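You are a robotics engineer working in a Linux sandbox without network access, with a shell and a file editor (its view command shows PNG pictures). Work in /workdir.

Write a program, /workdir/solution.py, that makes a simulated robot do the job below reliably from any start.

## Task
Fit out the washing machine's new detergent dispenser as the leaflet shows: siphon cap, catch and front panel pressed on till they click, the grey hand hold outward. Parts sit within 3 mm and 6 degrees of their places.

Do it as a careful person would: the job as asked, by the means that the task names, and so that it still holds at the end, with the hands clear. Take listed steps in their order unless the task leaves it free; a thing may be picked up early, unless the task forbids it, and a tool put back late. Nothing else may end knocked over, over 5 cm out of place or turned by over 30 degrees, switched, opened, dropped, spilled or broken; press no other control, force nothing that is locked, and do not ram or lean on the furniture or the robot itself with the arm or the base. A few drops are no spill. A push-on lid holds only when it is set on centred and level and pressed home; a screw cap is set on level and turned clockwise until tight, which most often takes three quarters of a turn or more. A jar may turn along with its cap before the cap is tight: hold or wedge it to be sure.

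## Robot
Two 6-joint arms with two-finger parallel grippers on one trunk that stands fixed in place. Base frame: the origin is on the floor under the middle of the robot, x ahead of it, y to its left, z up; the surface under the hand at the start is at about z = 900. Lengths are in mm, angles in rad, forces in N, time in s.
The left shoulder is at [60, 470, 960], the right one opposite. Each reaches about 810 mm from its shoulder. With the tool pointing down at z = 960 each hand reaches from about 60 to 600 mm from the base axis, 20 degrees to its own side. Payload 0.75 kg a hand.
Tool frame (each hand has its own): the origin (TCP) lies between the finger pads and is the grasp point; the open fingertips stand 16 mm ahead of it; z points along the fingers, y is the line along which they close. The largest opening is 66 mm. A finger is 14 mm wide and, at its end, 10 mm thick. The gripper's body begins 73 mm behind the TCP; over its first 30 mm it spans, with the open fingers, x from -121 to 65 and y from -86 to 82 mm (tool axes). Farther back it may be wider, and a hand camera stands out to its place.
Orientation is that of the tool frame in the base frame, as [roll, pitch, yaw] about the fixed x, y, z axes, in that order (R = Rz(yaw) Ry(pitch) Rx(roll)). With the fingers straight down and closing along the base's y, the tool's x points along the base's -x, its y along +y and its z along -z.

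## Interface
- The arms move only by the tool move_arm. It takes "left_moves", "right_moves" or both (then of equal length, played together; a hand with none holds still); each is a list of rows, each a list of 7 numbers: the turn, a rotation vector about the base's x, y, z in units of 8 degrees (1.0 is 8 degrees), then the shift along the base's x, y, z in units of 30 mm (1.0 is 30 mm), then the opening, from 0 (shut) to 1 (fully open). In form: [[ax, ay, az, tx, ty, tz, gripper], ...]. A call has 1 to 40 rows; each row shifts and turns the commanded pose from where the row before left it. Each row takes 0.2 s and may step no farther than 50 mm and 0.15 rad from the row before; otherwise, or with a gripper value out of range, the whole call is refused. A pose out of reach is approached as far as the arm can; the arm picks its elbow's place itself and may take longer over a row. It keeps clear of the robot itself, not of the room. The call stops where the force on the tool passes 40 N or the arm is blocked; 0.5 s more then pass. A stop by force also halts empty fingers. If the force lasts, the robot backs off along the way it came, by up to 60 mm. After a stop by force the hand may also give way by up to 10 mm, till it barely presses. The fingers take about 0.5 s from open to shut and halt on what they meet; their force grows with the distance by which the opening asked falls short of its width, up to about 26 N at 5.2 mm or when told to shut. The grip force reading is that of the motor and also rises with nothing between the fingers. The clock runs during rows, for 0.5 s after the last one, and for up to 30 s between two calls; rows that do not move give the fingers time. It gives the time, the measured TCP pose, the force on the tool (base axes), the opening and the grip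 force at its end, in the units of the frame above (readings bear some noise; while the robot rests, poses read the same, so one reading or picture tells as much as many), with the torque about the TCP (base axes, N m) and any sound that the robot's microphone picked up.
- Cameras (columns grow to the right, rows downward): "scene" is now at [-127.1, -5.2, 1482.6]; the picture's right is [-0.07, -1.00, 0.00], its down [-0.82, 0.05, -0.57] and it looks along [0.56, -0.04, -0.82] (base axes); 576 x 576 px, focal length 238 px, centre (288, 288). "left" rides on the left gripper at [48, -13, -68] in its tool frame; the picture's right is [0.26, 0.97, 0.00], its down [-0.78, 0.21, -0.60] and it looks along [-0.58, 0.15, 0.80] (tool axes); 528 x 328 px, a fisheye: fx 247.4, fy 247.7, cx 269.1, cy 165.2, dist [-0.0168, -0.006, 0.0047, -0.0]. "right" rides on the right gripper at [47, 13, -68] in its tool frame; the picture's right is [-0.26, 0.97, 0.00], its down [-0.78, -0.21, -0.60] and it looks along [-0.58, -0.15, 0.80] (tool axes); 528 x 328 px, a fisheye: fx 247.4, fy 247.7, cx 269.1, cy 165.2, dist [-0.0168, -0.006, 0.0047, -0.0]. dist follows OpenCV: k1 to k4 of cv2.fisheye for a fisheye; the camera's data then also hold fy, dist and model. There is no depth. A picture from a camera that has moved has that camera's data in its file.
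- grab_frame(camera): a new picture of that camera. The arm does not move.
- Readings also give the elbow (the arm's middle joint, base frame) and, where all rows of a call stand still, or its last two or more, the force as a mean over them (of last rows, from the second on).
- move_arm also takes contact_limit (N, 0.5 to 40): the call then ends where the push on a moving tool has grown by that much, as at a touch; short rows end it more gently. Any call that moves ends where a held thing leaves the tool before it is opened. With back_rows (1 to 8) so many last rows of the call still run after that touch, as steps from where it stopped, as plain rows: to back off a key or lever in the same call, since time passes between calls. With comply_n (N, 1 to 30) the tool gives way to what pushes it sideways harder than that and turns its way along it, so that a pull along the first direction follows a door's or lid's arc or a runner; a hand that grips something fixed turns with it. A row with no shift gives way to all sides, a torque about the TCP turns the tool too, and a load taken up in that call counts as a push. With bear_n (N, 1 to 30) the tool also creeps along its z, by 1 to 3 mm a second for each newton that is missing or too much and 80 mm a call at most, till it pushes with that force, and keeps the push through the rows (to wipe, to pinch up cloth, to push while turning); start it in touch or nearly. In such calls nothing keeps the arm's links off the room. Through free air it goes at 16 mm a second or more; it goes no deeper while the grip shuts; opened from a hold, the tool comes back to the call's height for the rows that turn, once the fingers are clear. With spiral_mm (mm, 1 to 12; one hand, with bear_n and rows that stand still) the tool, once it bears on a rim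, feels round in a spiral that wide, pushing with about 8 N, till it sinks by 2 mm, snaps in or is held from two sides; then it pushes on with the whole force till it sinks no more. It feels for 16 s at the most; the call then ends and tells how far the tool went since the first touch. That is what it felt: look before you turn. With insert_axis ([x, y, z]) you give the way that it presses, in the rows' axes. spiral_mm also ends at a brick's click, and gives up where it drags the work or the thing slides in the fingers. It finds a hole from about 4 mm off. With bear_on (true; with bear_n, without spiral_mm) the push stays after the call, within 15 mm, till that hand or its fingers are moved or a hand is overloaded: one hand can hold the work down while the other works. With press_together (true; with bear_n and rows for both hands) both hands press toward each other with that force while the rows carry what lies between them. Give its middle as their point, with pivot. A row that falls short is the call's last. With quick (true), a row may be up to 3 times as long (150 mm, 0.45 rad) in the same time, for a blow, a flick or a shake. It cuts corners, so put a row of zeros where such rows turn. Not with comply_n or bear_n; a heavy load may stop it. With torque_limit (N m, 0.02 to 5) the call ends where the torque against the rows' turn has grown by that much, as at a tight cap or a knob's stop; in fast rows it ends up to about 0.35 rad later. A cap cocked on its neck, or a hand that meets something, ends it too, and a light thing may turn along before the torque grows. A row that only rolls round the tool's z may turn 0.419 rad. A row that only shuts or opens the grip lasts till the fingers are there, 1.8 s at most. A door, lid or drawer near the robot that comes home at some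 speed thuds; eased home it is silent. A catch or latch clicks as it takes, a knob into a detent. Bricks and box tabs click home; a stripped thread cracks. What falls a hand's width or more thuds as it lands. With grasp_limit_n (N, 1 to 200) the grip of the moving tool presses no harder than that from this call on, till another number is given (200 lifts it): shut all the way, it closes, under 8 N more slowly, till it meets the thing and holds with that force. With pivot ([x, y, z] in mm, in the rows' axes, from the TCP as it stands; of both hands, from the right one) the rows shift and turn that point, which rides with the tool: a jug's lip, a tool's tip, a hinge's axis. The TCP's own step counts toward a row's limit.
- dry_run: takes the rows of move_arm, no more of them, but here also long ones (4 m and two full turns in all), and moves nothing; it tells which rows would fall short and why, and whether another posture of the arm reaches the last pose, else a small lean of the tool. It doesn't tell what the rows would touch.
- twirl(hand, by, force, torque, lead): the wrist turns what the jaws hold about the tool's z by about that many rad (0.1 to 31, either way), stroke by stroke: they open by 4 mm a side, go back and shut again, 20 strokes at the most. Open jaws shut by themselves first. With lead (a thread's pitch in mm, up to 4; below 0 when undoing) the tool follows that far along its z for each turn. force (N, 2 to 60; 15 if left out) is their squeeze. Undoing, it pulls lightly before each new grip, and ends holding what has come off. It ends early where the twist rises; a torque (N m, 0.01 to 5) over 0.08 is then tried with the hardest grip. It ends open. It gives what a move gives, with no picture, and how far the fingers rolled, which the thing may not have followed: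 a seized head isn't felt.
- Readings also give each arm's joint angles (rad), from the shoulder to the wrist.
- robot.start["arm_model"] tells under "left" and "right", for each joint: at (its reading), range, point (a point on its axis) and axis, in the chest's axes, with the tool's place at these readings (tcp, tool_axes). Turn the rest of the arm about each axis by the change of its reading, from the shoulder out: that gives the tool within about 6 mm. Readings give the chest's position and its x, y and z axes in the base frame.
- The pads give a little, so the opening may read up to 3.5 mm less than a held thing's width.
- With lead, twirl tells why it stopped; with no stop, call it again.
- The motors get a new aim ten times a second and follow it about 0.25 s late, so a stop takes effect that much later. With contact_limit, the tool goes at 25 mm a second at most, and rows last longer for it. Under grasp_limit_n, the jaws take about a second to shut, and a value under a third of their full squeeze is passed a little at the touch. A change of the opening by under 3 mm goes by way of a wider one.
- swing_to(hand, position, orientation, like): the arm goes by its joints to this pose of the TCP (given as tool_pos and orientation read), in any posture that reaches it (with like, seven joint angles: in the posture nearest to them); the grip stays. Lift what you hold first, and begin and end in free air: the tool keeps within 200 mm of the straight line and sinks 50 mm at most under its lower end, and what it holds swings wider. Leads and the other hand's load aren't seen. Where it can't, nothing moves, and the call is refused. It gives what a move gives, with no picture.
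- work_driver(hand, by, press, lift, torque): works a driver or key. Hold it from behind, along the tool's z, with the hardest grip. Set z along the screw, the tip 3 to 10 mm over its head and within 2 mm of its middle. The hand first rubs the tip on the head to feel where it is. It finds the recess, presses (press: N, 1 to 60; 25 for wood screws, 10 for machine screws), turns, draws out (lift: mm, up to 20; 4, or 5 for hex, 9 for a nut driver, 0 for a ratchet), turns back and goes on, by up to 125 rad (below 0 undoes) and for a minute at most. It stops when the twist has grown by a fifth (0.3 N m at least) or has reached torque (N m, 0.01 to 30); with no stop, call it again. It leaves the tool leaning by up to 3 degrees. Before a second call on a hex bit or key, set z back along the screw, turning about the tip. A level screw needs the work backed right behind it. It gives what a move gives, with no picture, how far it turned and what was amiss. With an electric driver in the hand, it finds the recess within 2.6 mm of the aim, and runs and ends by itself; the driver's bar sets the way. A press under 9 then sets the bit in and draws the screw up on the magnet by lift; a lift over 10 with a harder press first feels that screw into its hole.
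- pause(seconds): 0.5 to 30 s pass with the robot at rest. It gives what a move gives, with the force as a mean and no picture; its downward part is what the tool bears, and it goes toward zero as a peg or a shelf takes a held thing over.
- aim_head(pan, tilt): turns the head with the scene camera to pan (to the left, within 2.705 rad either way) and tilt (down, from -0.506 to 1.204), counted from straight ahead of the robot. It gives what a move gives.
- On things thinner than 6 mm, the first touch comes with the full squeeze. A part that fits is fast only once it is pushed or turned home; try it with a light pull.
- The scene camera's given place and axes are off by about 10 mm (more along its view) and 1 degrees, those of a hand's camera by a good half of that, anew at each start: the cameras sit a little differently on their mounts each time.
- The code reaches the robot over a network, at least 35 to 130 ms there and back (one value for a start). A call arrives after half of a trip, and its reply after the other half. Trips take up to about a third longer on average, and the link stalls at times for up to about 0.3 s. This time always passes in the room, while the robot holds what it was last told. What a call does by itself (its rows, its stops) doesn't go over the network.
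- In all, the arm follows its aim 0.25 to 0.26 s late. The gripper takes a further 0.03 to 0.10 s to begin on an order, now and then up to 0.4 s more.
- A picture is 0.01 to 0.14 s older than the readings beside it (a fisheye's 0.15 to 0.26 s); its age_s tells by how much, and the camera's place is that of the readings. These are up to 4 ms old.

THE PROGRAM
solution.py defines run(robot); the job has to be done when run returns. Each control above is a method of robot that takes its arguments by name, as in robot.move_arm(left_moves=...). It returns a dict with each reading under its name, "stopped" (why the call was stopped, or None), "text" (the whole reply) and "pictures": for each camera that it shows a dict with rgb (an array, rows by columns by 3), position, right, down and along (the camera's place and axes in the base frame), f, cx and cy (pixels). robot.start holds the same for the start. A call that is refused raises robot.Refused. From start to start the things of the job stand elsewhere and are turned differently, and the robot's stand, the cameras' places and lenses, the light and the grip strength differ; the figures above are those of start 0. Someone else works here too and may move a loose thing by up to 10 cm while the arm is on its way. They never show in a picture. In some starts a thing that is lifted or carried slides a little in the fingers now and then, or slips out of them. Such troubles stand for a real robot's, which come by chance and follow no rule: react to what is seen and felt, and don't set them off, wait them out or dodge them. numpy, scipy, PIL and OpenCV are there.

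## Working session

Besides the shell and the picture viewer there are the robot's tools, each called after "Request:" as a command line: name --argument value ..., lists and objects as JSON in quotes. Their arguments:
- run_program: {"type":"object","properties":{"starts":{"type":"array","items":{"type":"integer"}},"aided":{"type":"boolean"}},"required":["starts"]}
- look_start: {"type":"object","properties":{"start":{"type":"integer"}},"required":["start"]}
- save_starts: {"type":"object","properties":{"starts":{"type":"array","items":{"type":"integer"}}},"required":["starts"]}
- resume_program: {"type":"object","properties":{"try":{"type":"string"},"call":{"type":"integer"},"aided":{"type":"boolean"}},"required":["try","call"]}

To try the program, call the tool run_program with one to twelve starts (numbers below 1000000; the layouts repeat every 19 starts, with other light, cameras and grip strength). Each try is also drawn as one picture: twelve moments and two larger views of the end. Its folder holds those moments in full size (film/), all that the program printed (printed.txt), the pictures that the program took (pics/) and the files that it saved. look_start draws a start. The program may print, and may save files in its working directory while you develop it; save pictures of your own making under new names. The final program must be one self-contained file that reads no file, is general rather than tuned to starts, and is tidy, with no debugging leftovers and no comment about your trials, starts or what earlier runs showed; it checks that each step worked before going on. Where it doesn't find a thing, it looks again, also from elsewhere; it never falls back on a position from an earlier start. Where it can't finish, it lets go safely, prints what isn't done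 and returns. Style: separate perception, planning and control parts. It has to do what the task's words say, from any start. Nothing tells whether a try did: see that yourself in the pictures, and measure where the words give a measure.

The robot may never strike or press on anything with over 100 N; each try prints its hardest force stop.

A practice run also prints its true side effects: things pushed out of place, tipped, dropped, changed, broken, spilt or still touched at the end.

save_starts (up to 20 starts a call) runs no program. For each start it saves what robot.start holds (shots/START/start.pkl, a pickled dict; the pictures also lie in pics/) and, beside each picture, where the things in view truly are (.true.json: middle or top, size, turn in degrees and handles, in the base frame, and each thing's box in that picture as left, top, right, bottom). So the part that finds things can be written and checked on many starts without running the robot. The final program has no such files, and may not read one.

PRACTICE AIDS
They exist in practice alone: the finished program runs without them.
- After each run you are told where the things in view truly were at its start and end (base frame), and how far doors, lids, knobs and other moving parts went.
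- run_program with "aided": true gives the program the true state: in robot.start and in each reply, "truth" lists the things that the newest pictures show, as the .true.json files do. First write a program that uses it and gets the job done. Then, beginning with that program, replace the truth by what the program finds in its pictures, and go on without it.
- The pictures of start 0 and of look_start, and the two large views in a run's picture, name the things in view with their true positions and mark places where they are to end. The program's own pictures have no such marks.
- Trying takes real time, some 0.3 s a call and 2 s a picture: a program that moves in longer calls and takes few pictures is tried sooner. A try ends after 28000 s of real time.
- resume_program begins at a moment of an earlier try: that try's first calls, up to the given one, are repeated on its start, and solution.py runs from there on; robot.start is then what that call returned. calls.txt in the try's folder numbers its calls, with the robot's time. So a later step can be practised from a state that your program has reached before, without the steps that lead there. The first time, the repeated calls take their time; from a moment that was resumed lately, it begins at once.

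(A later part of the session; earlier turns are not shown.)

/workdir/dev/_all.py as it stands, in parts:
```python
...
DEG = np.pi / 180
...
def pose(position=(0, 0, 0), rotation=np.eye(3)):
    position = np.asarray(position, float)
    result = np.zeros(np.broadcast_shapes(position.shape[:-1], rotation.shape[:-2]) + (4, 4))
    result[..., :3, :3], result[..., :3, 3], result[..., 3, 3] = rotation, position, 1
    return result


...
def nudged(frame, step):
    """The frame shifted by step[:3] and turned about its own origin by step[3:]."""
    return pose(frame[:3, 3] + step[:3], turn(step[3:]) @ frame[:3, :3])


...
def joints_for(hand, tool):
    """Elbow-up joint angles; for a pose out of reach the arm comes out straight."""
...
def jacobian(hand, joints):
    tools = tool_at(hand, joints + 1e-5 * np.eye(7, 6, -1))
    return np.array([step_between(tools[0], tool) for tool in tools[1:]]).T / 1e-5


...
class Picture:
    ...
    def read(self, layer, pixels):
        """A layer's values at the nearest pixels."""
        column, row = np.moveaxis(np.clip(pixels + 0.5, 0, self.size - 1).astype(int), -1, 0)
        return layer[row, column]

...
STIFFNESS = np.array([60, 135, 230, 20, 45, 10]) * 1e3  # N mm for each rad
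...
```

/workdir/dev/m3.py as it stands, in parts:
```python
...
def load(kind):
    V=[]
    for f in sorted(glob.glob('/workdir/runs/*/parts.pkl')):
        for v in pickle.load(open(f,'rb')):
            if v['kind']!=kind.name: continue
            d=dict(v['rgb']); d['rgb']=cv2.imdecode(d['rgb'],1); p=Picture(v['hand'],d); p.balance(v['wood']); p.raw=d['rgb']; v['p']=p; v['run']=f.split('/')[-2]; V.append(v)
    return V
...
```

```bash
cd /workdir && cat dev/harness.py dev/build.py dev/replay.py dev/job6.py dev/m3.py dev/xparts.py dev/s1.py dev/crop.py
```

```text
# ---- dev harness
import pickle,time,traceback,json
np.set_printoptions(suppress=True,precision=1,linewidth=190)
class Recorder:
    def __init__(s,robot):
        s.robot=robot; s.Refused=robot.Refused; s.start=robot.start; s.log=[('start',{},s.slim(robot.start))]; s.truth={t['name']:t for t in robot.start.get('truth',[])}; s.last=robot.start; s.n=0; s.fresh=[]
    def slim(s,r):
        r=dict(r)
        if 'pictures' in r: r['pictures']={c:{**p,'rgb':cv2.imencode('.png',p['rgb'],[cv2.IMWRITE_PNG_COMPRESSION,1])[1]} for c,p in r['pictures'].items()}
        return r
    def note(s,name,r):
        if name=='grab_frame': s.fresh=r.get('truth',[]); s.moved(); s.truth.update({t['name']:t for t in s.fresh})
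        else:
            s.last=r; extra=[l for l in r['text'].split('\n') if not l.startswith(('time_s','left_','right_','chest','head pan','stops so far','left joints allow','right joints allow'))]
            if extra or r['stopped']: say('!!',r['stopped'],extra)
    def moved(s):
        for t in s.fresh:
            o=s.truth.get(t['name'])
            if o and 'centre' in t and not (WORLD and any(TN[k] in t['name'] and (th.parent is not None or k in TOUCHED) for k,th in WORLD[0].things.items())):
                d=np.array(t['centre'])-o['centre']; dy=wrapped((t.get('yaw',0)-o.get('yaw',0))*DEG)/DEG
                if length(d)>5 or abs(dy)>8 and 'siphon' not in t['name']: say('!! TRUTH',t['name'],'moved',d,round(dy),'to',np.array(t['centre']))
        for k in list(TOUCHED):
            if tr_of(s.fresh,k): TOUCHED.discard(k)
    def __getattr__(s,name):
        def call(**k):
            r=getattr(s.robot,name)(**k); s.log.append((name,k,s.slim(r))); s.n+=1; s.note(name,r)
            return r
        return call
WORLD=[]; TOUCHED=set(); REC=None; OUT=None; EVENTS=[]; PICS=None
def say(*a):
    text=' '.join(' '.join(str(x).split()) for x in a).replace('[ ','[')
    if DEPTH[0]==0 and not text.startswith('!!'): EVENTS.append((REC.n,'say',[text],{}))
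    print(f"[{REC.n} t={REC.last['time_s']:.0f}]",text,file=OUT,flush=True)
DEPTH=[0]
def _enc(a):
    if isinstance(a,Kind): return ('K',a.name)
    if isinstance(a,Picture): return ('P',a.name,a.n)
    if isinstance(a,dict) and ('rgb' in a or 'time_s' in a): return ('R',)
    if isinstance(a,dict): return ('D',[(_enc(k),v) for k,v in a.items()])
    return ('V',a)
def _hook():
    track0=World.track
    def track(self,picture,kind,*a,**k):
        m0=World._match; got=[]; A0=self.things[kind].anchor
        def m(self,*a,**k): r=m0(self,*a,**k); got.append(r); return r
        World._match=m
        try: ok=track0(self,picture,kind,*a,**k)
        finally: World._match=m0
        g,pr,sl,ma=got[-1] if got else (inverse(self.camera(picture.name))@self.tool(self.things[kind].parent)@A0,0,0,self.last)
        e=tr_err(self,REC.fresh,kind) if REC.fresh else None
        if e is not None and kind is not DISPENSER and self.things[kind].parent is not None and tr_of(REC.fresh,DISPENSER) and length((self.place(kind)-self.place(DISPENSER))[:2,3])<150: e=f'{e} rel {e-tr_err(self,REC.fresh,DISPENSER)}'
        say(f'see {picture.name[0]} {kind.name[:5]} {"ok" if ok else "NO"} q={ma.quality:.2f} s={ma.surprise:.0f} n={ma.count} d={length(ma.place[:3,3]):.0f}',*([] if e is None else ['err',e]),*(['step',step_between(g,ma.place)*K6] if ma.surprise>8 or self.things[kind].anchor is not A0 else []))
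        if PICS is not None: PICS(self,picture,kind,ma)
        return ok
    World.track=track
    def wrap(name):
        f=getattr(World,name)
        def g(self,*a,**k):
            if DEPTH[0]==0: EVENTS.append((REC.n,name,[_enc(x) for x in a],k))
            DEPTH[0]+=1
            try: r=f(self,*a,**k)
            finally: DEPTH[0]-=1
            if name=='develop': r.n=REC.n
            if name=='__init__': WORLD.append(self)
            if name=='detach': TOUCHED.add(a[0])
            return r
        setattr(World,name,g)
    for name in ('__init__','feel','develop','track','locate','find','put','attach','detach','loosen','adjust_scene','seat','forget','find_fallen','recheck'):
        if hasattr(World,name): wrap(name)
def run(robot):
    global REC,OUT
    OUT=open('log.txt','w'); REC=Recorder(robot); _hook(); t=time.process_time()
    try: job(REC)
    except Exception: print(''.join(traceback.format_exc().split('\n')[-8:])[-500:]); traceback.print_exc(file=OUT)
    print('cpu',round(time.process_time()-t))
    pickle.dump(REC.log,open('log.pkl','wb')); pickle.dump(EVENTS,open('events.pkl','wb'))
import glob,sys
src=''.join(open(f).read() for f in sorted(glob.glob('/workdir/src/*.py')))
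if len(sys.argv)==1: out=src.rstrip()+'\n'
else:
    out=src.replace('def run(robot)','def job(robot)')+'\nimport sys,glob\n'+open('/workdir/dev/tools.py').read()+'\n'+open('/workdir/dev/harness.py').read()
    if sys.argv[1]!='dev': out+=open(sys.argv[1]).read()
open('/workdir/solution.py','w').write(out); compile(out,'s','exec'); print(len(out.split('\n')),'lines')
"""replay.py RUN [-p a,b,c (calls to draw)] [-l last] [-z zoom box] [-x extra.py]: feeds recorded events to the present perception."""
import sys,glob
args=sys.argv[1:]; RUN='/workdir/runs/'+args[0]; opt=lambda k,d=None: args[args.index(k)+1] if k in args else d
src=''.join(open(f).read() for f in sorted(glob.glob('/workdir/src/*.py')))
src=src.replace('def run(robot)','def job(robot)')+'\nimport sys,glob\n'+open('/workdir/dev/tools.py').read()+'\n'+open('/workdir/dev/harness.py').read()
open('/workdir/dev/_all.py','w').write(src); exec(compile(src,'/workdir/dev/_all.py','exec'))
def fat(r):
    r=dict(r)
    if 'pictures' in r: r['pictures']={c:{**p,'rgb':cv2.imdecode(p['rgb'],1)} for c,p in r['pictures'].items()}
    return r
L=pickle.load(open(RUN+'/log.pkl','rb')); EV=pickle.load(open(RUN+'/events.pkl','rb'))
DRAW=[int(x) for x in opt('-p','').split(',') if x]; LAST=int(opt('-l',max(DRAW,default=10**6))); ims={}
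def PICS(W,pic,kind,ma):
    if REC.n in DRAW:
        sc=float(opt('-s',2.6)); im=overlay(W,pic,sc,flip=False); b=[int(int(v)*sc) for v in opt('-b','120,0,400,260').split(',')]; im=im[b[1]:b[3],b[0]:b[2]].copy()
        cv2.putText(im,f'{REC.n} {kind} q={ma.quality:.2f}',(4,16),0,.55,(0,255,255),2); ims[REC.n]=im
class Fake: Refused=RuntimeError; start=fat(L[0][2])
Recorder.slim=lambda s,r:None; REC=Recorder(Fake); _hook(); BY={k.name:k for k in (*KINDS,STAND)}; P={}; W=World.__new__(World)
def dec(a,first):
    if a[0]=='K': return BY[a[1]]
    if a[0]=='P': return P[a[1],a[2]]
    if a[0]=='R': r=fat(L[REC.n][2]); return r['pictures'][first] if isinstance(first,str) else r
    if a[0]=='D': return {dec(k,None):v for k,v in a[1]}
    return a[1]
if opt('-x'): exec(open(opt('-x')).read())
for n,name,a,k in EV:
    if n>LAST: break
    while REC.n<n: REC.n+=1; REC.note(L[REC.n][0],L[REC.n][2])
    if name=='say': say('#',a[0]); continue
    a=[dec(x,a[0][1] if name=='develop' else None) for x in a]
    if name in('track','locate') and a[1] not in W.things: continue
    r=getattr(W,name)(*a,**k)
    if name=='develop': P[r.name,r.n]=r
if ims: grid(list(ims.values()),'/workdir/view/a.png',int(opt('-c',3 if len(ims)>4 else 2)))
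if 'after' in globals(): after()
def job(robot):
    world=World(robot.start); arms=Arms(robot,world); eyes=Eyes(robot,world,arms); rng=np.random.default_rng(1)
    hand='right'; F=np.array([2.6,17.5,5.4,1.8,2.7,3.7])*1e-3; out={}
    j=arms.joints(hand); arms.follow(hand,[drawn_in(hand,j)])
    q0=joints_for(hand,pose((400,-250,1060),about(Z,0.5)@DOWN)); arms.follow(hand,[q0]); arms.follow(hand,[q0]); sag=arms.sag[hand].copy()
    def send(aims,rest=1):
        tools=[arms.command[hand]]+[tool_at(hand,a) for a in aims]
        arms._call(hand,[step_between(a,b) for a,b in zip(tools,tools[1:])]+[np.zeros(6)]*rest)
    for mode in ('fast','slow5','slow12','dither','back'):
        R=[]
        for i in range(18):
            now=arms.joints(hand); goal=q0+rng.uniform(-6,6,6)*1e-3; s=np.sign(goal-now); c=joints_for(hand,arms.command[hand])
            if mode=='dither':
                amp=np.linspace(1.8,0,13)[:-1,None]*F*np.array([1,1,-1,-1]*3)[:,None]; s=0*s
                send([goal+sag+a for a in amp]+[goal+sag])
            elif mode=='back':
                s=np.array([1,1,1,1,-1,1.]); aim=goal+sag+s*F; far=goal+sag-s*(F+np.array([5,8,20,5,25,5])*1e-3)
                send([far,far,*np.linspace(far,aim,8)[1:]])
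            else:
                aim=goal+sag+s*F; send(np.linspace(c,aim,{'fast':2,'slow5':6,'slow12':13}[mode])[1:])
            e1=arms.joints(hand)-goal; world.feel(robot.pause(seconds=1.0)); e2=arms.joints(hand)-goal
            R.append((s,goal-now,e1,e2,jacobian(hand,goal)[:3]@e2))
        out[mode]=R
        s,d,e1,e2,x=[np.array(a) for a in zip(*R)]
        say(mode,'sd',e1.std(0)*1e3,'later',e2.std(0)*1e3,'creep',(e2-e1).std(0)*1e3,'over',(e2*s).mean(0)*1e3,'mean',e2.mean(0)*1e3,'xyz sd',x.std(0))
    pickle.dump(out,open('out.pkl','wb'))
exec(open('/workdir/dev/core.py').read())
def load(kind):
    V=[]
    for f in sorted(glob.glob('/workdir/runs/*/parts.pkl')):
        for v in pickle.load(open(f,'rb')):
            if v['kind']!=kind.name: continue
            d=dict(v['rgb']); d['rgb']=cv2.imdecode(d['rgb'],1); p=Picture(v['hand'],d); p.balance(v['wood']); p.raw=d['rgb']; v['p']=p; v['run']=f.split('/')[-2]; V.append(v)
    return V
def edges(v,shape,T):
    eye=inverse(T)[:3,3]; e=shape.edges_from(eye); tt=inverse(v['tool'])@T; td=inverse(v['disp'])@T
    e=e[~hand_hides(apply(tt,e.point),apply(tt,eye),v['opening'],0.6,False)]
    return e[~DISPENSER.shape.crosses(apply(td,e.point),apply(td,eye)+0*e.point,0.5)]
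def measure(v,kind,shape):
    m=match_shape(v['p'],lambda T:edges(v,shape,T),kind.colour,v['part'],spread(3,1*DEG))
    rel=inverse(v['disp'])@m.place; mid=apply(rel,kind.shape.middle); t=v['truth']; d=v['dtruth']
    tr=apply(inverse(on_counter(*d['centre'][:2],d['yaw']*DEG)),[*t['centre'][:2],(2*t['centre'][2]+sum(t['foot_top_z']))/4])
    sight=unit(mid-inverse(v['disp'])[:3,3]); e=mid-tr; depth=e[2]/sight[2]
    return m,depth,(e-depth*sight)[:2],sight,rel
if __name__=='__main__':
  for kind in PARTS:
    R=collections.defaultdict(list) if 0 else {}
    for v in load(kind):
        m,depth,side,sight,rel=measure(v,kind,kind.shape)
        R.setdefault((v['run'],v['held']),[]).append([m.quality,depth,*side,np.degrees(np.arccos(-sight[2])),np.sqrt(unit(m.place[:3,3])@m.covariance[:3,:3]@unit(m.place[:3,3]))])
    for k,r in R.items(): r=np.array(r); print(kind.name[:5],*k,len(r),'q,depth,side,sight,sd',r.mean(0),'sd',r.std(0)[1:4])
DATA=[]
def PICS(W,pic,kind,ma):
    if kind is DISPENSER or pic.name=='scene' or W.things[kind].parent is None: return
    t,d=tr_of(REC.fresh,kind),tr_of(REC.fresh,DISPENSER)
    if not t or not d or length(np.array(t['centre'][:2])-d['centre'][:2])>130 or t['centre'][2]>1010: return
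    cam=inverse(W.camera(pic.name))
    md=W._fit(pic,DISPENSER,cam@W.place(DISPENSER),spread(3,1*DEG))
    if md.quality<0.7: return
    hand=pic.name
    DATA.append(dict(kind=kind.name,n=REC.n,rgb=L[REC.n][2]['pictures'][hand],hand=hand,wood=W._wood_tint(pic),disp=md.place,part=ma.place,tool=cam@W.tool(hand),opening=W.opening[hand],held=W.things[kind].parent in HANDS,truth=t,dtruth=d))
def after(): pickle.dump(DATA,open(RUN+'/parts.pkl','wb'))
"""True poses of parts in the dispenser's frame at each picture."""
exec(open('/workdir/dev/core.py').read())
np.set_printoptions(precision=1)
for run in sys.argv[1].split(','):
    L=pickle.load(open(f'/workdir/runs/{run}/log.pkl','rb')); last={}
    for n,(name,k,r) in enumerate(L):
        if name!='grab_frame': continue
        T=r.get('truth',[]); d=tr_of(T,DISPENSER)
        if not d: continue
        if n==int(sys.argv[2]): print(T)
        D=on_counter(*d['centre'][:2],d['yaw']*DEG)
        for kind in PARTS:
            t=tr_of(T,kind)
            if not t: continue
            c=apply(inverse(D),t['centre']); o=np.r_[c[:2]-kind.seat[:2]+((4,0) if kind is PANEL else 0),c[2],t['foot_top_z'][0]-900,t['foot_top_z'][1]-900,(t['yaw']-d['yaw']+90)%180-90]
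            if length(o[:2])<8 and o[3]<kind.seat[2]+kind.entry+8 and (kind not in last or np.abs(o-last[kind]).max()>.35): print(run[-2:],n,kind.name[:5],o); last[kind]=o
"""crop.py RUN:call[,call] ... [-s scale] [-b x0,y0,x1,y1]: raw crops"""
import sys,pickle,cv2,numpy as np
a=sys.argv[1:]; sc=float(a[a.index('-s')+1]) if '-s' in a else 3; box=list(map(int,a[a.index('-b')+1].split(','))) if '-b' in a else [150,30,390,300]; cols=int(a[a.index('-c')+1]) if '-c' in a else 3
t=[]
for it in [x for x in a if ':' in x]:
    run,calls=it.split(':'); L=pickle.load(open(f'/workdir/runs/{run}/log.pkl','rb'))
    for c in calls.split(','):
        p=list(L[int(c)][2]['pictures'].values())[0]; im=cv2.imdecode(p['rgb'],1)[box[1]:box[3],box[0]:box[2],::-1]
        im=cv2.resize(im,None,fx=sc,fy=sc,interpolation=cv2.INTER_CUBIC); cv2.putText(im,f'{run[4:]}:{c}',(4,16),0,.55,(0,255,255),2); t.append(im)
H=max(x.shape[0] for x in t);W=max(x.shape[1] for x in t); t=[np.pad(x,((0,H-x.shape[0]),(0,W-x.shape[1]),(0,0))) for x in t]
while len(t)%cols: t.append(0*t[0])
cv2.imwrite('/workdir/view/a.png',np.vstack([np.hstack(t[i:i+cols]) for i in range(0,len(t),cols)]))
```

```bash
cd /workdir && cat dev/tools.py dev/core.py; grep -vE "\] see |miss" runs/014_start0/log.txt | cut -c1-150 | head -150
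```

```text
np.set_printoptions(suppress=True,precision=2,linewidth=190)
K6=np.array([1,1,1,57.3,57.3,57.3])
TN={DISPENSER:'white detergent',PANEL:'front panel',COVER:'softener cover',CATCH:'release catch',FLAP:'liquid flap',CAP:'siphon cap',STAND:'flap stand'}
def tr_of(T,kind):
    for t in T:
        if TN[kind] in t['name']: return t
def tr_pose(t,kind):
    if 'yaw' not in t: return None
    return pose([*t['centre'][:2],t['foot_top_z'][0]],about(Z,t['yaw']*DEG))@pose((4,0,0) if kind is PANEL else (0,0,0))
def tr_err(W,T,kind):
    t=tr_of(T,kind)
    if t is None or kind not in W.things: return None
    a,b=tr_pose(t,kind),W.place(kind); per=360/len(kind.turns); dy=((yaw_of(b)-yaw_of(a))/DEG+per/2)%per-per/2
    return np.r_[apply(b,kind.shape.middle*(1,1,kind is not DISPENSER))-[*t['centre'][:2],900 if kind is DISPENSER else (2*t['centre'][2]+sum(t['foot_top_z']))/4],0 if kind is CAP else dy]
def shot_things(n):
    T={}
    for f in glob.glob(f'/workdir/shots/{n}/pics/*.true.json'):
        for t in json.load(open(f))['things']: T[t['name']]=t
    return list(T.values())
COLS={DISPENSER:(0,0,255),PANEL:(0,140,255),STAND:(0,255,255)}
def overlay(W,pic,sc=2,flip=None,raw=None,text=''):
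    rgb=pic.rgb if raw is None else raw
    im=cv2.resize(np.ascontiguousarray(rgb[:,:,::-1]).clip(0,255).astype(np.uint8),None,fx=sc,fy=sc,interpolation=cv2.INTER_CUBIC); cam=W.camera(pic.name)
    def dots(uv,col):
        for u in uv[pic.shows(uv,0)]: cv2.circle(im,(int(round((u[0]+.5)*sc-.5)),int(round((u[1]+.5)*sc-.5))),0 if sc<2.5 else 1,col,-1)
    for k in W.things:
        T=inverse(cam)@W.place(k); e=k.shape.edges_from(inverse(T)[:3,3]); P=apply(T,e.point); P=P[~W.hidden(pic.name,cam[:3,3],apply(cam,P),k)]
        dots(pic.project(P),COLS.get(k,(0,255,255) if k is COVER else (0,0,255)))
    for h in HANDS: dots(pic.project(apply(inverse(cam)@W.tool(h),finger_edges(W.opening[h]).point[::2])),(0,255,0))
    if flip if flip is not None else (pic.name!='scene' and cam[2,1]>0): im=np.ascontiguousarray(im[::-1,::-1])
    cv2.putText(im,text,(4,16),0,.55,(0,0,0),3); cv2.putText(im,text,(4,16),0,.55,(0,255,255),1); return im
def grid(t,out,cols=2):
    H=max(a.shape[0] for a in t);Wd=max(a.shape[1] for a in t)
    t=[np.pad(a,((0,H-a.shape[0]),(0,Wd-a.shape[1]),(0,0))) for a in t]
    while len(t)%cols: t.append(np.zeros_like(t[0]))
    cv2.imwrite(out,np.vstack([np.hstack(t[i:i+cols]) for i in range(0,len(t),cols)]))
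import glob,pickle,json,time,sys,os
exec(compile(''.join(open(f).read() for f in sorted(glob.glob('/workdir/src/*.py'))),'/workdir/dev/_all.py','exec'))
open('/workdir/dev/_all.py','w').write(''.join(open(f).read() for f in sorted(glob.glob('/workdir/src/*.py'))))
exec(open('/workdir/dev/tools.py').read())
[10 t=37] MOVE front panel right  [521. -360.] 150 lean 12
[22 t=65] closed 25.1 26.5
[32 t=80] MOVE siphon cap right  [446. -480.] 120 lean 12
[42 t=92] closed 17.6 26.0
[54 t=111] MOVE dispenser right  [421. -90.] -75 lean 36
[68 t=131] closed 2.8 26.2
[73 t=141] MOVE flap right fits [33. -40.5] 180 lean 12
[82 t=156] closed 9.0 25.5
[91 t=167] aligned [-0.2 -0.2 45.7 -0.2 0.3 0.6] F [13.6 16.4 4.4] 9.0
[92 t=169] rise 42 [0.9 -0.2 41.1 0.1 -0. -0.1] F [4.8 4.6 7.6] 9.0
[93 t=170] rise 38 [0.9 0.5 38.9 0.2 -0. -0. ] F [3.7 4.3 8. ] 9.0
[94 t=172] rise 34.0 [-0. 0.1 35.3 0.3 0.1 0.1] F [4.7 4.7 7. ] 9.0
[95 t=172] seen [0.3 -0.1 35.1 0.1 0.1 0.2] F [4.7 4.7 7. ] 9.0
[96 t=175] down [0.5 0.3 -0.8 0.1 -0.1 -0.2] F [2.9 1.7 8. ] 9.0
[100 t=180] SEATED flap [0.3 0. -2.1 -1.1 0.2 -0.2] F [-1.5 -0.8 -9.9] 19.9
[100 t=180] MOVE siphon cap right fits [81. 13.4] -180 lean 12
[110 t=193] closed 17.8 26.1
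[120 t=206] aligned [1.3 -0.2 35.5 -0.1 -0.3 0. ] F [17.7 12.5 3.8] 17.6
[121 t=208] rise 32 [-0.8 -0.5 32.3 0.1 0.2 -0.2] F [2.1 1.8 4.3] 17.6
[122 t=209] rise 28 [-0.2 -0.2 30.2 0.2 0.2 0.4] F [-0.5 1.2 7.6] 17.6
[123 t=210] rise 24.0 [-0.1 1.5 29.6 0.5 0.1 0.2] F [3.6 3.5 12.8] 17.6
[124 t=210] seen [0.3 0.2 29.6 0.3 0.1 -0.1] F [3.6 3.5 12.8] 17.6
[124 t=210] JAM siphon cap
[131 t=217] aligned [0.8 0. 36.2 -0. 0.2 0. ] F [-14.4 -8. -4.5] 17.6
[132 t=219] rise 32 [1.4 -1.5 30.6 -0.1 -0.2 0. ] F [6.5 3.2 7.3] 17.6
[133 t=220] rise 28 [-0.7 -0.3 30.5 0.3 0.3 0. ] F [3.6 1.6 7.6] 17.6
[134 t=221] rise 24.0 [-1. 0.5 30.1 0.5 0.2 0.2] F [3.2 1.3 10.7] 17.6
[135 t=221] seen [-0.3 0.1 30. 0.4 0.1 0.1] F [3.2 1.3 10.7] 17.6
[135 t=221] JAM siphon cap
[143 t=229] aligned [1.3 -2.1 35.4 -0.1 -0.2 0.1] F [-2.8 -2.7 -10.4] 17.6
[144 t=232] rise 32 [-1.5 -1.6 33.5 0.1 0.3 -0.3] F [0.6 0.6 5.8] 17.6
[145 t=233] rise 28 [1.1 -0.6 29.9 0. 0.1 0.2] F [3.3 2.9 7.6] 17.6
[146 t=234] rise 24.0 [0.4 0.2 28.7 0.4 0.2 0.4] F [11.1 8.7 16.4] 17.7
[147 t=234] seen [0.9 -0.3 29.4 -0.3 0.1 0.3] F [11.1 8.7 16.4] 17.7
[147 t=234] JAM siphon cap
[153 t=240] aligned [-0.3 2.5 36. 0.1 0.1 0.2] F [17.4 13.2 4.4] 17.7
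[154 t=241] rise 32 [-0.6 1.3 33.7 -0. 0. 0.1] F [18.4 13.1 3.6] 17.7
[155 t=243] rise 28 [-1. 2.1 30.6 0.4 0.3 -0.4] F [-0.3 -1.1 5.2] 17.7
[156 t=244] rise 24.0 [-2. 3.6 28.9 0.9 0.4 -0.1] F [10.9 7.8 16.8] 17.7
[157 t=244] seen [0.4 -0.1 29.3 -3.2 -1.7 -0.3] F [10.9 7.8 16.8] 17.7
[157 t=244] JAM siphon cap
[166 t=254] aligned [-0.9 -0.1 35. 0.2 0.1 -0. ] F [-15.7 -11.3 -6.1] 17.7
[167 t=255] rise 32 [-2.1 0. 32.8 0.2 -0.3 0. ] F [0.4 -1.3 3.9] 17.7
[168 t=257] rise 28 [-1.9 0.3 31.4 0.1 0.2 0. ] F [7.7 5.5 13.4] 17.7
[169 t=258] rise 24.0 [-2. 1. 29.9 0.4 0.3 0. ] F [7.5 6. 15. ] 17.7
[170 t=258] seen [-0.6 -0.1 30.1 -1.1 -1. 0.1] F [7.5 6. 15. ] 17.7
[170 t=258] JAM siphon cap
[179 t=268] aligned [1.4 2.1 35.7 0.6 0.1 -0. ] F [-5.5 -5.6 -1.3] 17.7
[180 t=270] rise 32 [-0.6 -1.9 32.2 -0.4 0.1 -0.1] F [-0.6 -0.2 3.8] 17.7
[181 t=271] rise 28 [0.9 0. 28.3 0. -0.1 0.4] F [3.6 4.4 7. ] 17.7
[182 t=272] rise 24.0 [1.6 0.8 25.4 0.1 -0.2 0.3] F [2.3 3.7 8.2] 17.7
[183 t=272] seen [1.1 -0.7 25.2 0.1 -0.3 0.1] F [2.3 3.7 8.2] 17.7
[184 t=275] !! None ['heard: snap']
[184 t=275] down [0.7 1.2 2.2 0.8 0.2 0.7] F [9. 6.3 16.1] 17.7
[188 t=280] SEATED siphon cap [0.7 -1.4 2.9 0.9 0.1 0. ] F [-1.8 -1.3 -9.9] 27.9
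[188 t=280] MOVE cover right fits [-32. 13.1] 180 lean 24
[198 t=291] closed 8.9 26.1
[212 t=308] aligned [0. 1.5 20.1 0.1 -0.1 0.2] F [-2.5 -0.7 -9. ] 8.9
[213 t=310] rise 15.5 [0. 0.5 16.9 0.4 0.1 0.1] F [20.5 18. 4.2] 8.9
[214 t=312] rise 11.5 [-0.7 0.7 15.7 0.4 0.3 -0.2] F [-4.6 -5. 4.6] 8.9
[215 t=314] rise 7.5 [-0.9 1.6 15.2 0.6 0.4 -0.3] F [4.7 3.3 14.4] 8.9
[216 t=314] seen [0. 3.2 15.6 1. -0.4 -0.2] F [4.7 3.3 14.4] 8.9
[216 t=314] JAM cover
[222 t=319] aligned [0.5 1.3 20.3 0.2 0. -0.1] F [20.7 15.6 3.5] 8.9
[223 t=320] rise 15.5 [-0.2 -0.5 17.7 0.3 0.1 -0.1] F [20.5 15.1 4.1] 8.9
[224 t=323] rise 11.5 [-0.3 -0. 8.7 -0.4 -0.1 -0.2] F [-7.3 -4.9 1.7] 8.9
[225 t=324] rise 7.5 [0. -0.1 7.2 -0.3 -0.1 -0.1] F [9.2 8.1 1.4] 8.9
[226 t=324] seen [-0.4 0.5 5.4 -2. 0.1 0.2] F [9.2 8.1 1.4] 8.9
[227 t=328] down [-1.6 1.1 2.3 0.4 0.5 0.1] F [8.3 4.4 15.5] 9.0
[231 t=333] SEATED cover [-1.3 0.6 1.9 0.9 2. -0.3] F [-6.2 -3.4 -8.7] 20.1
[231 t=333] MOVE catch right fits [88. 53.5] -180 lean 24
[240 t=348] closed 16.1 25.7
[252 t=361] aligned [-0.8 0.6 18.5 0.8 0.4 -0. ] F [25.6 10.9 4.1] 16.1
[253 t=364] rise 13 [0.4 -0.4 14.6 0.3 -0.1 -0. ] F [-23.9 -11.4 -7. ] 16.1
[254 t=365] rise 9 [-1.8 0.1 10.8 0.3 0.3 0.1] F [6. 1.8 6.1] 16.1
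[255 t=366] rise 5.0 [-0.6 0.6 8.9 0.3 0.2 -0. ] F [5.4 1.8 9.3] 16.1
[256 t=366] seen [-1.7 0.4 9.3 -0.2 0. -0.4] F [5.4 1.8 9.3] 16.1
[256 t=366] JAM catch
[262 t=373] aligned [-0.5 0.9 18.8 0.2 0.1 -0.1] F [0.4 -0.6 3.1] 16.1
[263 t=375] rise 13 [0.4 -0.5 13.3 -0.4 0.1 -0.2] F [-0.4 -1.9 3.8] 16.1
[264 t=376] rise 9 [-1.1 0.4 9. 0. 0.1 0.1] F [14.4 5.1 9.9] 16.1
[265 t=377] rise 5.0 [-1.2 0.9 8.7 0.1 0.1 0.1] F [12.4 2.7 11.2] 16.1
[266 t=377] seen [-1.6 0.3 9.1 -0.1 -0.1 -0.3] F [12.4 2.7 11.2] 16.1
[266 t=377] JAM catch
[274 t=385] aligned [-2. 0.2 18.5 -0. -0.1 -0.2] F [-14.3 -5.5 -2.4] 16.1
[275 t=387] rise 13 [-0.8 -0.4 14.6 -0.1 -0.1 0. ] F [7.9 3. 7.1] 16.1
[276 t=388] rise 9 [-1.2 0.3 12.6 0.2 0. -0. ] F [4.5 2.2 6.7] 16.1
[277 t=389] rise 5.0 [-1.2 0.5 9.9 0.2 0.1 -0. ] F [7.1 3.3 9.9] 16.1
[278 t=389] seen [-2.4 0.7 10.3 0.8 0.5 -0.2] F [7.1 3.3 9.9] 16.1
[278 t=389] JAM catch
[291 t=403] aligned [-0.2 0.2 17.9 0.3 1.4 -0.2] F [2.4 1.5 3.6] 16.1
[292 t=404] rise 13 [1.3 -1.7 12.3 -0.2 0. 0.2] F [-22.6 -11.2 -7.1] 16.1
[293 t=406] rise 9 [0.6 0.8 9.4 0. -0.1 -0.1] F [-2.4 -2.6 3.7] 16.1
[294 t=407] rise 5.0 [0.5 1. 6.1 0.3 0.1 0.2] F [22.2 11.7 3. ] 16.1
[295 t=407] seen [-0.4 -0. 6.4 0.2 -0.5 -0.3] F [22.2 11.7 3. ] 16.1
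[296 t=410] down [-0.4 1.2 0.6 0.6 -0. 0.1] F [5.5 2.4 8. ] 16.1
[297 t=412] !! None ['heard: snap']
[297 t=412] push 8 [0.1 1.4 -0.7 0.7 -0.2 0.1] F [-1.2 0.6 14.7] 16.1
[298 t=413] !! None ['heard: pop']
[301 t=417] SEATED catch [-0.4 -1.1 0.5 -0.9 -0.1 0. ] F [-5.9 -3.1 -9.3] 27.3
[301 t=417] MOVE front panel right fits [-108. 0.] 0 lean 24
[311 t=432] closed 25.2 26.9
[321 t=446] aligned [-0.6 0.5 34.6 -0.3 -0. -0. ] F [-2.5 -4.1 -10.9] 25.2
[322 t=448] rise 31 [-0. 0. 30.4 0.1 0.2 0.1] F [16.7 30.1 5.8] 25.2
[323 t=450] rise 27 [1. 0.5 29.9 0.2 -0.1 0.1] F [-8.6 -15.7 -4.7] 25.2
[324 t=452] rise 23.0 [0.1 1.1 28.2 0.4 0.1 -0.1] F [7. 9.9 9.1] 25.2
[325 t=452] seen [-0.6 2.2 28.8 0.3 0. -0.1] F [7. 9.9 9.1] 25.2
[325 t=452] JAM front panel
[336 t=463] aligned [-0.4 0. 34.5 -0.2 -0.3 -0.1] F [12.4 23.8 7.7] 25.2
[337 t=465] rise 31 [0.4 0.3 29.2 0. -0.1 0.2] F [12.8 24.1 6.1] 25.2
[338 t=466] rise 27 [0.4 0.5 24.8 -0.1 -0.1 0.2] F [14.4 25.5 5.9] 25.2
[339 t=467] rise 23.0 [0.9 -0.3 17.7 -0.3 -0.2 -0. ] F [15.9 28.1 4.7] 25.2
[340 t=467] seen [0.2 1.6 18.7 -0.2 -0.2 -0.1] F [15.9 28.1 4.7] 25.2
[341 t=471] !! None ['heard: snap']
[341 t=471] down [0.1 1.2 1.6 0.9 0.4 0.1] F [8.1 15.8 17.6] 25.2
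[345 t=476] SEATED front panel [-0.3 0.4 0.5 -0.1 -0.2 -0.1] F [-2.3 -2.9 -9.9] 36.3
```

```bash
cd /workdir && cat dev/f1.py; python3 dev/f1.py 014_start0 right 291 301; python3 - <<'E'
import pickle
L=pickle.load(open('/workdir/runs/014_start0/log.pkl','rb'))
for n in range(296,301):
    r=L[n][2]; print(n,L[n][0],len(L[n][1].get('right_moves',[])),r['right_tool_pos'],r['right_orientation'],r['right_contact_force'],r['right_torque'],r['right_opening'])
print(L[298][2]['text'])
E
python3 dev/s1.py 014_start0 -1 | grep catch
```

```text
exec(open('/workdir/dev/core.py').read())
run,hand,a,b=sys.argv[1],sys.argv[2],int(sys.argv[3]),int(sys.argv[4])
L=pickle.load(open(f'/workdir/runs/{run}/log.pkl','rb'))
def rd(r): return pose(r[f'{hand}_tool_pos'],Rotation.from_euler('xyz',r[f'{hand}_orientation']).as_matrix())
cmd=rd(L[0][2]); q=joints_for(hand,cmd); c=q
print(list(L[1][2].keys()))
np.set_printoptions(precision=1)
for n,(name,k,r) in enumerate(L):
    if name!='move_arm' or f'{hand}_moves' not in k: continue
    for row in k[f'{hand}_moves']: cmd=nudged(cmd,np.r_[np.array(row[3:6])*30,np.array(row[:3])*8*DEG])
    q2,c2=joints_for(hand,rd(r)),joints_for(hand,cmd)
    if a<=n<=b: print(n,len(k[f'{hand}_moves']),'dc',(c2-c)*1e3,'dq',(q2-q)*1e3,'lead',(c2-q2)*1e3, np.round(q2[1:3],2))
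    q,c=q2,c2
    if r['stopped']: cmd=rd(r)
['stopped', 'text', 'time_s', 'left_tool_pos', 'left_orientation', 'left_contact_force', 'left_torque', 'left_opening', 'left_gripper_force', 'left_joint angles', 'left_elbow', 'right_tool_pos', 'right_orientation', 'right_contact_force', 'right_torque', 'right_opening', 'right_gripper_force', 'right_joint angles', 'right_elbow', "left joints allow a turn about the tool's z of", 'chest position', 'chest axes', 'head pan, tilt', 'truth', 'pictures']
292 3 dc [ 14.2   9.  -18.8 -23.9   3.4  18.3] dq [  8.7   4.2   3.2 -23.    1.4   7.2] lead [  0.7   9.5 -24.3  18.8   4.8  -4.6] [0.6 1.1]
293 3 dc [  0.1   2.8  14.4  -0.7 -16.5  -1. ] dq [ 1.6  8.  -4.9 -2.6 -7.4  3.3] lead [-0.8  4.3 -4.9 20.7 -4.3 -8.9] [0.6 1.1]
294 5 dc [ -5.4 -33.6  11.1   5.5 -11.4 -14.7] dq [ -1.4  -0.2  12.6   4.9 -13.2 -13.6] lead [ -4.8 -29.1  -6.4  21.3  -2.5 -10. ] [0.6 1.1]
296 9 dc [ -2.2  43.6  14.4  11.4 -19.8 -22. ] dq [ -1.3   2.1  16.7   7.3 -22.3 -18.4] lead [ -5.7  12.4  -8.7  25.3  -0.  -13.6] [0.6 1.1]
297 4 dc [  3.6  25.7   7.6 -38.9   6.1   3.1] dq [ 0.4 -1.1  5.5 -2.9 -6.3 -1.9] lead [ -2.5  39.3  -6.5 -10.6  12.4  -8.6] [0.6 1.1]
298 6 dc [  0.4 -49.4 -10.8  32.3 -11.2  -1.9] dq [-0.1 -0.6 -3.3  0.8  4.3 -0.4] lead [ -2.   -9.5 -14.1  20.8  -3.2 -10.1] [0.6 1.1]
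299 3 dc [0. 0. 0. 0. 0. 0.] dq [-0.6 -1.2  1.   3.2 -8.2 -2.8] lead [ -1.4  -8.3 -15.1  17.6   5.   -7.3] [0.6 1.1]
300 8 dc [  -0.   -27.5 -100.6   -4.    91.3   42. ] dq [   0.5   -2.4 -103.3   -7.7   95.2   42.6] lead [ -1.9 -33.4 -12.4  21.3   1.1  -7.9] [0.6 1. ]
296 move_arm 9 [509.0, -167.4, 964.8] [3.11, -0.448, 1.826] [5.5, 2.4, 8.0] [-0.29, 0.39, 0.21] 16.1
297 move_arm 4 [509.2, -167.8, 963.5] [3.107, -0.445, 1.827] [-1.2, 0.6, 14.7] [0.38, 0.04, -0.05] 16.1
298 move_arm 6 [509.0, -167.7, 964.9] [3.107, -0.446, 1.829] [-11.1, -3.9, -5.1] [0.04, -0.38, -0.16] 16.1
299 move_arm 3 [510.3, -167.0, 965.6] [3.098, -0.45, 1.831] [13.2, 5.5, 4.3] [-0.14, 0.39, 0.2] 27.2
300 move_arm 8 [511.4, -166.2, 997.8] [3.096, -0.45, 1.835] [-5.9, -3.1, -9.3] [0.26, -0.34, -0.17] 27.3
time_s: 413.4
left_tool_pos: [183.9, 461.4, 1133.4]
left_orientation: [-3.082, -0.007, -2.346]
left_contact_force: [-0.7, -0.5, 0.4]
left_torque: [0.01, 0.01, -0.01]
left_opening: 66.0
left_gripper_force: 0.0
left_joint angles: [-0.007, -0.752, 0.0, 1.937, 0.051, 1.92, 0.806]
left_elbow: [-100.5, 466.6, 1219.6]
right_tool_pos: [509.0, -167.7, 964.9]
right_orientation: [3.107, -0.446, 1.829]
right_contact_force: [-11.1, -3.9, -5.1]
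right_torque: [0.04, -0.38, -0.16]
right_opening: 16.1
right_gripper_force: 25.9
right_joint angles: [0.438, 0.581, 0.0, 1.101, 0.443, 1.358, 1.684]
right_elbow: [254.9, -378.0, 1179.7]
right joints allow a turn about the tool's z of: [1.222, -4.712]
chest position: [-0.1, -0.0, 960.1]
chest axes: [[1.0, 0.0, 0.0], [0.0, 1.0, 0.0], [0.0, 0.0, 1.0]]
head pan, tilt: [0.0, 0.85]
heard: pop
t0 252 catch [-1.   0.8 69.  58.  81.   0. ]
t0 256 catch [-1.9  1.1 61.  49.  72.   0. ]
t0 266 catch [-1.7  2.1 60.  49.  71.   0. ]
t0 274 catch [-1.   0.8 70.  58.  81.   0. ]
t0 278 catch [-1.9  1.1 61.  50.  73.   1. ]
t0 291 catch [ 0.3  1.5 69.  57.  80.   0. ]
t0 295 catch [ 0.9 -1.  58.  46.  69.  -1. ]
t0 301 catch [-0.  -0.7 52.  41.  63.   0. ]
t0 345 catch [-1.  -0.4 52.  41.  63.   0. ]
```

```bash
cd /workdir && cat > dev/f2.py <<'E'
exec(open('/workdir/dev/core.py').read())
run,hand,a,b=sys.argv[1],sys.argv[2],int(sys.argv[3]),int(sys.argv[4])
L=pickle.load(open(f'/workdir/runs/{run}/log.pkl','rb'))
def rd(r): return pose(r[f'{hand}_tool_pos'],Rotation.from_euler('xyz',r[f'{hand}_orientation']).as_matrix())
cmd=rd(L[0][2]); q=joints_for(hand,cmd); c=q
np.set_printoptions(precision=1)
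for n,(name,k,r) in enumerate(L):
    if name!='move_arm' or f'{hand}_moves' not in k: continue
    for row in k[f'{hand}_moves']: cmd=nudged(cmd,np.r_[np.array(row[3:6])*30,np.array(row[:3])*8*DEG])
    q2,c2=joints_for(hand,rd(r)),joints_for(hand,cmd)
    tau=-jacobian(hand,q2).T@np.r_[r[f'{hand}_contact_force'],np.array(r[f'{hand}_torque'])*1e3]
    if a<=n<=b: print(n,len(k[f'{hand}_moves']),'dq',(q2-q)*1e3,'lead',(c2-q2)*1e3,'tau/K',tau/STIFFNESS*1e3,'diff',(c2-q2-tau/STIFFNESS)*1e3)
    q,c=q2,c2
    if r['stopped']: cmd=rd(r)
E
python3 dev/f2.py 014_start0 right 244 301 | sed 's/  */ /g'
```

```text
245 2 dq [ 3.8 1.5 38.2 -19.6 -34.8 -0.4] lead [ 0.8 -32.6 -4.2 16.6 -3.7 1. ] tau/K [ 51.2 6.8 28.9 -11.3 125.6 3. ] diff [ -50.4 -39.4 -33.1 27.9 -129.3 -2. ]
246 2 dq [ 1.5 -0.3 0.1 -5.2 0.5 10.2] lead [ 0.5 -35.3 -3.4 21. -4.1 -3.3] tau/K [34.2 -5.6 13.7 5.8 74.6 3.9] diff [-33.7 -29.8 -17.1 15.1 -78.7 -7.3]
247 2 dq [ 1.8 -0.2 -1.2 -0.1 1.4 0.5] lead [ -0.6 -37.9 -1.6 25.7 -6. -12.2] tau/K [23.2 -9.5 11.6 11.3 75.5 4.4] diff [-23.9 -28.3 -13.3 14.5 -81.5 -16.6]
248 2 dq [ -0.1 -10.3 10. 6.2 -6.6 -11.5] lead [ -0.7 -30.2 -10.5 20.7 -0.1 -1.8] tau/K [18.5 -7.7 9.5 5.3 60. 3.3] diff [-19.2 -22.4 -20.1 15.4 -60.1 -5.2]
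250 3 dq [ -7.7 -0.5 31.8 5.1 -34.3 -12.8] lead [ -0.8 -30.5 -5.6 20. -5.2 -8.5] tau/K [ 35. 10.8 28.8 -24.3 114.4 0.3] diff [ -35.8 -41.3 -34.4 44.3 -119.6 -8.8]
251 2 dq [ 4.9 -0.4 -0.2 -4.2 0.3 2.6] lead [ 2. -30.4 -4. 19.9 -6.9 -14. ] tau/K [ 47. 10.7 29.3 -22.4 122.5 -5.6] diff [ -44.9 -41.2 -33.3 42.3 -129.3 -8.4]
253 6 dq [ 2.9 5.3 -0.7 -8. 2.7 6.3] lead [ -0.5 9.8 -23.6 21.7 5.5 -4. ] tau/K [ -32.3 -20.9 -31.2 35.7 -110.2 2.1] diff [ 31.9 30.8 7.6 -14. 115.7 -6.1]
254 4 dq [ 1.2 4.8 6.5 7.9 -10.9 -6.7] lead [ -2.4 11.4 -12.5 19.5 2.2 -9.9] tau/K [ 14. 20.3 12.2 -12.7 19.9 -0.9] diff [-16.4 -8.9 -24.7 32.3 -17.7 -8.9]
255 3 dq [-2.2 1.2 4.1 -0.6 -4.5 -2.3] lead [ -3.3 11.7 -5.6 17.4 -4.7 -12.8] tau/K [ 11.5 32.9 16.1 -38.8 18.4 -7.1] diff [-14.8 -21.2 -21.7 56.2 -23. -5.7]
257 7 dq [ -0.2 -1.9 -50.9 -4.3 49.2 26.4] lead [ -3.1 -30.2 -19.1 19.7 0.2 -6.6] tau/K [-11.7 -33.1 -15. 29.3 -17.9 -2. ] diff [ 8.6 2.8 -4.1 -9.6 18.1 -4.6]
260 5 dq [ -0.5 -0.8 22.3 -4.2 -22. -16.2] lead [ -1.6 9.3 -9.7 22.9 -0.2 -10.8] tau/K [12.1 16.4 8.9 -5.6 13.6 1.9] diff [-13.7 -7.2 -18.6 28.5 -13.8 -12.7]
261 2 dq [ 0.1 1. -0.8 2.3 1.5 -0.3] lead [-0.8 9.2 -8.5 26.2 4.8 -2.7] tau/K [ 8.1 14.8 5.9 0.2 9.9 7.2] diff [ -9. -5.6 -14.4 26. -5.1 -9.9]
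263 3 dq [ 0.1 2.2 13.5 2. -7.4 -0.5] lead [ -0.9 6.6 -6.1 23.3 -8. -14.5] tau/K [ 9.1 12.5 2.7 1.2 -12.3 1.9] diff [-10. -5.9 -8.8 22.1 4.2 -16.4]
264 3 dq [ 2.8 2. 11. 0.1 -17.5 -10.1] lead [ 3.3 4.2 -4.6 17.8 -6.3 -11.1] tau/K [ 31.5 34.1 25.2 -30.9 59.8 -3.1] diff [-28.2 -29.9 -29.8 48.8 -66.1 -8. ]
265 2 dq [ 0.2 0.3 0.4 -0.2 -2.8 -0.1] lead [ 2.1 2.9 5.9 19. -14.8 -16.2] tau/K [ 39.6 39.4 24.4 -22. 47.9 -5.6] diff [-37.5 -36.5 -18.6 41.1 -62.8 -10.5]
267 7 dq [ 4.1 -4.3 -45.9 -6. 41.1 19.3] lead [ -2. -27.3 -24.2 23.2 7.2 -0.7] tau/K [ -8.2 -32. -16.7 33. -24.3 3. ] diff [ 6.2 4.7 -7.5 -9.8 31.6 -3.7]
270 3 dq [ -0.3 -10.7 47.4 14. -47.1 -27.5] lead [ -5.2 -36.2 2. 22. -10.3 -13.1] tau/K [ 35.8 2.9 23.6 -7.7 102. 1.8] diff [ -41. -39.1 -21.6 29.7 -112.3 -14.9]
271 2 dq [ -1.1 -12.4 27. 1. -22.6 -5.5] lead [ -5.5 -31. -11.4 16.4 3.4 -9.2] tau/K [ 37.2 10.2 29.9 -29.6 118.4 -5.7] diff [ -42.8 -41.2 -41.2 45.9 -115. -3.5]
272 3 dq [ 0.4 -1. -15.2 -4.3 15.7 6.1] lead [ -6.9 6.3 -20.2 18.9 5.4 -7.2] tau/K [-35.4 -11.7 -20.3 6.4 -76.6 -0.2] diff [28.5 18. 0.2 12.5 82. -7. ]
273 2 dq [-3.6 1.7 3.9 0.7 -4.5 -5.7] lead [ -4.4 6.6 -12.2 18.8 2.9 -11. ] tau/K [-28.3 -4.2 -15.2 10.7 -59.6 2.1] diff [ 23.9 10.8 2.9 8.1 62.5 -13. ]
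275 3 dq [-0.1 0. 12. 1.2 -9.9 -7.2] lead [ -4.8 7.5 -6.1 24. -4.9 -14.4] tau/K [ 15.3 23.9 15.8 -23.9 31.4 -4.2] diff [-20.1 -16.4 -21.9 47.9 -36.2 -10.2]
276 2 dq [ 0. -1.4 9.8 2.2 -13.4 -4.8] lead [ -4.7 8.8 -2.3 23.6 -7.6 -15.9] tau/K [ 4. 22.8 12.2 -26.3 15.4 -3.9] diff [ -8.6 -14. -14.5 49.9 -23.1 -12. ]
277 3 dq [-0.5 1.7 6.4 1.9 -7.2 -4.3] lead [ -4.1 8.8 1.6 22.8 -11.5 -16.9] tau/K [ 7.9 35.1 19.2 -41.9 28.3 0.3] diff [-11.9 -26.3 -17.6 64.8 -39.9 -17.2]
279 7 dq [ -0.8 -1.8 -47.8 -4.8 42.9 25.7] lead [ -3.2 -32.4 -16.5 20.6 3.2 -9.3] tau/K [-12.3 -33.4 -15. 28.2 -13.2 -3.7] diff [ 9.1 1. -1.5 -7.6 16.4 -5.6]
281 3 dq [ -3.2 7.4 -24.5 7.4 34.5 16. ] lead [ -7.2 6.8 -13.9 25.1 0.8 -13. ] tau/K [ -43.3 -17.9 -29.9 30.3 -110.8 5.5] diff [ 36.1 24.8 16. -5.1 111.6 -18.5]
282 2 dq [-4.1 2.7 -4.8 -0.6 4.2 -5.3] lead [ -4.7 4.9 4.3 26.5 -10. -18.7] tau/K [ -0.2 21. 10.6 -27.3 12.6 -2.8] diff [ -4.6 -16.1 -6.2 53.8 -22.5 -15.9]
283 2 dq [ -0.1 0.2 13. 1. -10.1 -3.3] lead [ -4.1 4.3 -0.4 26.4 -4.2 -16.1] tau/K [ 8.3 21. 13.8 -23.4 27.1 -0.6] diff [-12.4 -16.7 -14.2 49.9 -31.3 -15.6]
285 2 dq [ -0.7 8.5 9.7 4.1 -10.7 -6.4] lead [ -3.7 2.3 8. 23.8 -11.8 -15.2] tau/K [ 5.3 24. 13.3 -27.8 19.6 -1.6] diff [ -9. -21.7 -5.3 51.6 -31.4 -13.6]
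286 3 dq [ 5.1 -3.5 19.4 -2. -14.5 0.6] lead [ -1.2 -30.6 -6.7 21.6 -0.9 -7.9] tau/K [ 44. 6.1 28.4 -22.9 119.1 -2.6] diff [ -45.2 -36.7 -35. 44.5 -120. -5.3]
287 2 dq [-2.1 -0. -7. -0.1 9.2 1.2] lead [ -5.5 -30.2 -22.4 22.1 1.7 -8.1] tau/K [-13.4 -37.2 -13.8 28. -1.9 0.7] diff [ 7.9 7. -8.6 -5.9 3.7 -8.8]
288 2 dq [ -0.3 -2.2 -11.2 -0. 3.6 0.2] lead [ -5.8 -27.7 -13.7 22.7 -2.8 -8.6] tau/K [-21.4 -34.2 -18.3 26.4 -27.2 0.8] diff [15.7 6.6 4.6 -3.7 24.4 -9.4]
289 4 dq [ -0.8 0.7 5.4 2.7 -10.7 0.8] lead [ -5.4 6.8 -3.9 20.6 0.5 -10. ] tau/K [ 0.2 21.1 12.1 -27.2 19.4 5.1] diff [ -5.6 -14.3 -16. 47.8 -18.9 -15.2]
290 2 dq [-0.3 2.6 -0.8 -0.7 6.6 -2.7] lead [ -4.8 4.7 -2.3 19.7 2.8 -15.6] tau/K [ 4.8 16.2 8.9 -24.9 22.6 -7.7] diff [ -9.7 -11.5 -11.2 44.6 -19.8 -7.9]
292 3 dq [ 8.7 4.2 3.2 -23. 1.4 7.2] lead [ 0.7 9.5 -24.3 18.8 4.8 -4.6] tau/K [ -28. -22.5 -30.7 36.6 -106.1 1.6] diff [ 28.7 32. 6.5 -17.8 110.9 -6.2]
293 3 dq [ 1.6 8. -4.9 -2.6 -7.4 3.3] lead [-0.8 4.3 -4.9 20.7 -4.3 -8.9] tau/K [ 3.8 12.1 0.6 -5.4 -22.5 2.5] diff [ -4.7 -7.8 -5.4 26.1 18.2 -11.3]
294 5 dq [ -1.4 -0.2 12.6 4.9 -13.2 -13.6] lead [ -4.8 -29.1 -6.4 21.3 -2.5 -10. ] tau/K [ 22. 6.9 25.1 -28. 101.9 -3.6] diff [ -26.8 -36. -31.5 49.3 -104.4 -6.4]
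296 9 dq [ -1.3 2.1 16.7 7.3 -22.3 -18.4] lead [ -5.7 12.4 -8.7 25.3 -0. -13.6] tau/K [ 6.3 28. 14.6 -28.8 17.9 -0. ] diff [-12. -15.5 -23.3 54.1 -17.9 -13.6]
297 4 dq [ 0.4 -1.1 5.5 -2.9 -6.3 -1.9] lead [ -2.5 39.3 -6.5 -10.6 12.4 -8.6] tau/K [ -9.7 59.2 20.2 -88. 3.8 -3.3] diff [ 7.2 -19.9 -26.8 77.4 8.6 -5.3]
298 6 dq [-0.1 -0.6 -3.3 0.8 4.3 -0.4] lead [ -2. -9.5 -14.1 20.8 -3.2 -10.1] tau/K [-24.1 -17.1 -16.4 21.6 -45. 2.1] diff [ 22.1 7.6 2.3 -0.8 41.9 -12.2]
299 3 dq [-0.6 -1.2 1. 3.2 -8.2 -2.8] lead [ -1.4 -8.3 -15.1 17.6 5. -7.3] tau/K [ 22. 13.4 17.5 -20.1 54.7 0.2] diff [-23.4 -21.8 -32.5 37.6 -49.7 -7.5]
300 8 dq [ 0.5 -2.4 -103.3 -7.7 95.2 42.6] lead [ -1.9 -33.4 -12.4 21.3 1.1 -7.9] tau/K [ -3.7 -32.1 -16.5 37.4 -23.7 1.2] diff [ 1.9 -1.3 4.2 -16.1 24.8 -9.1]
```

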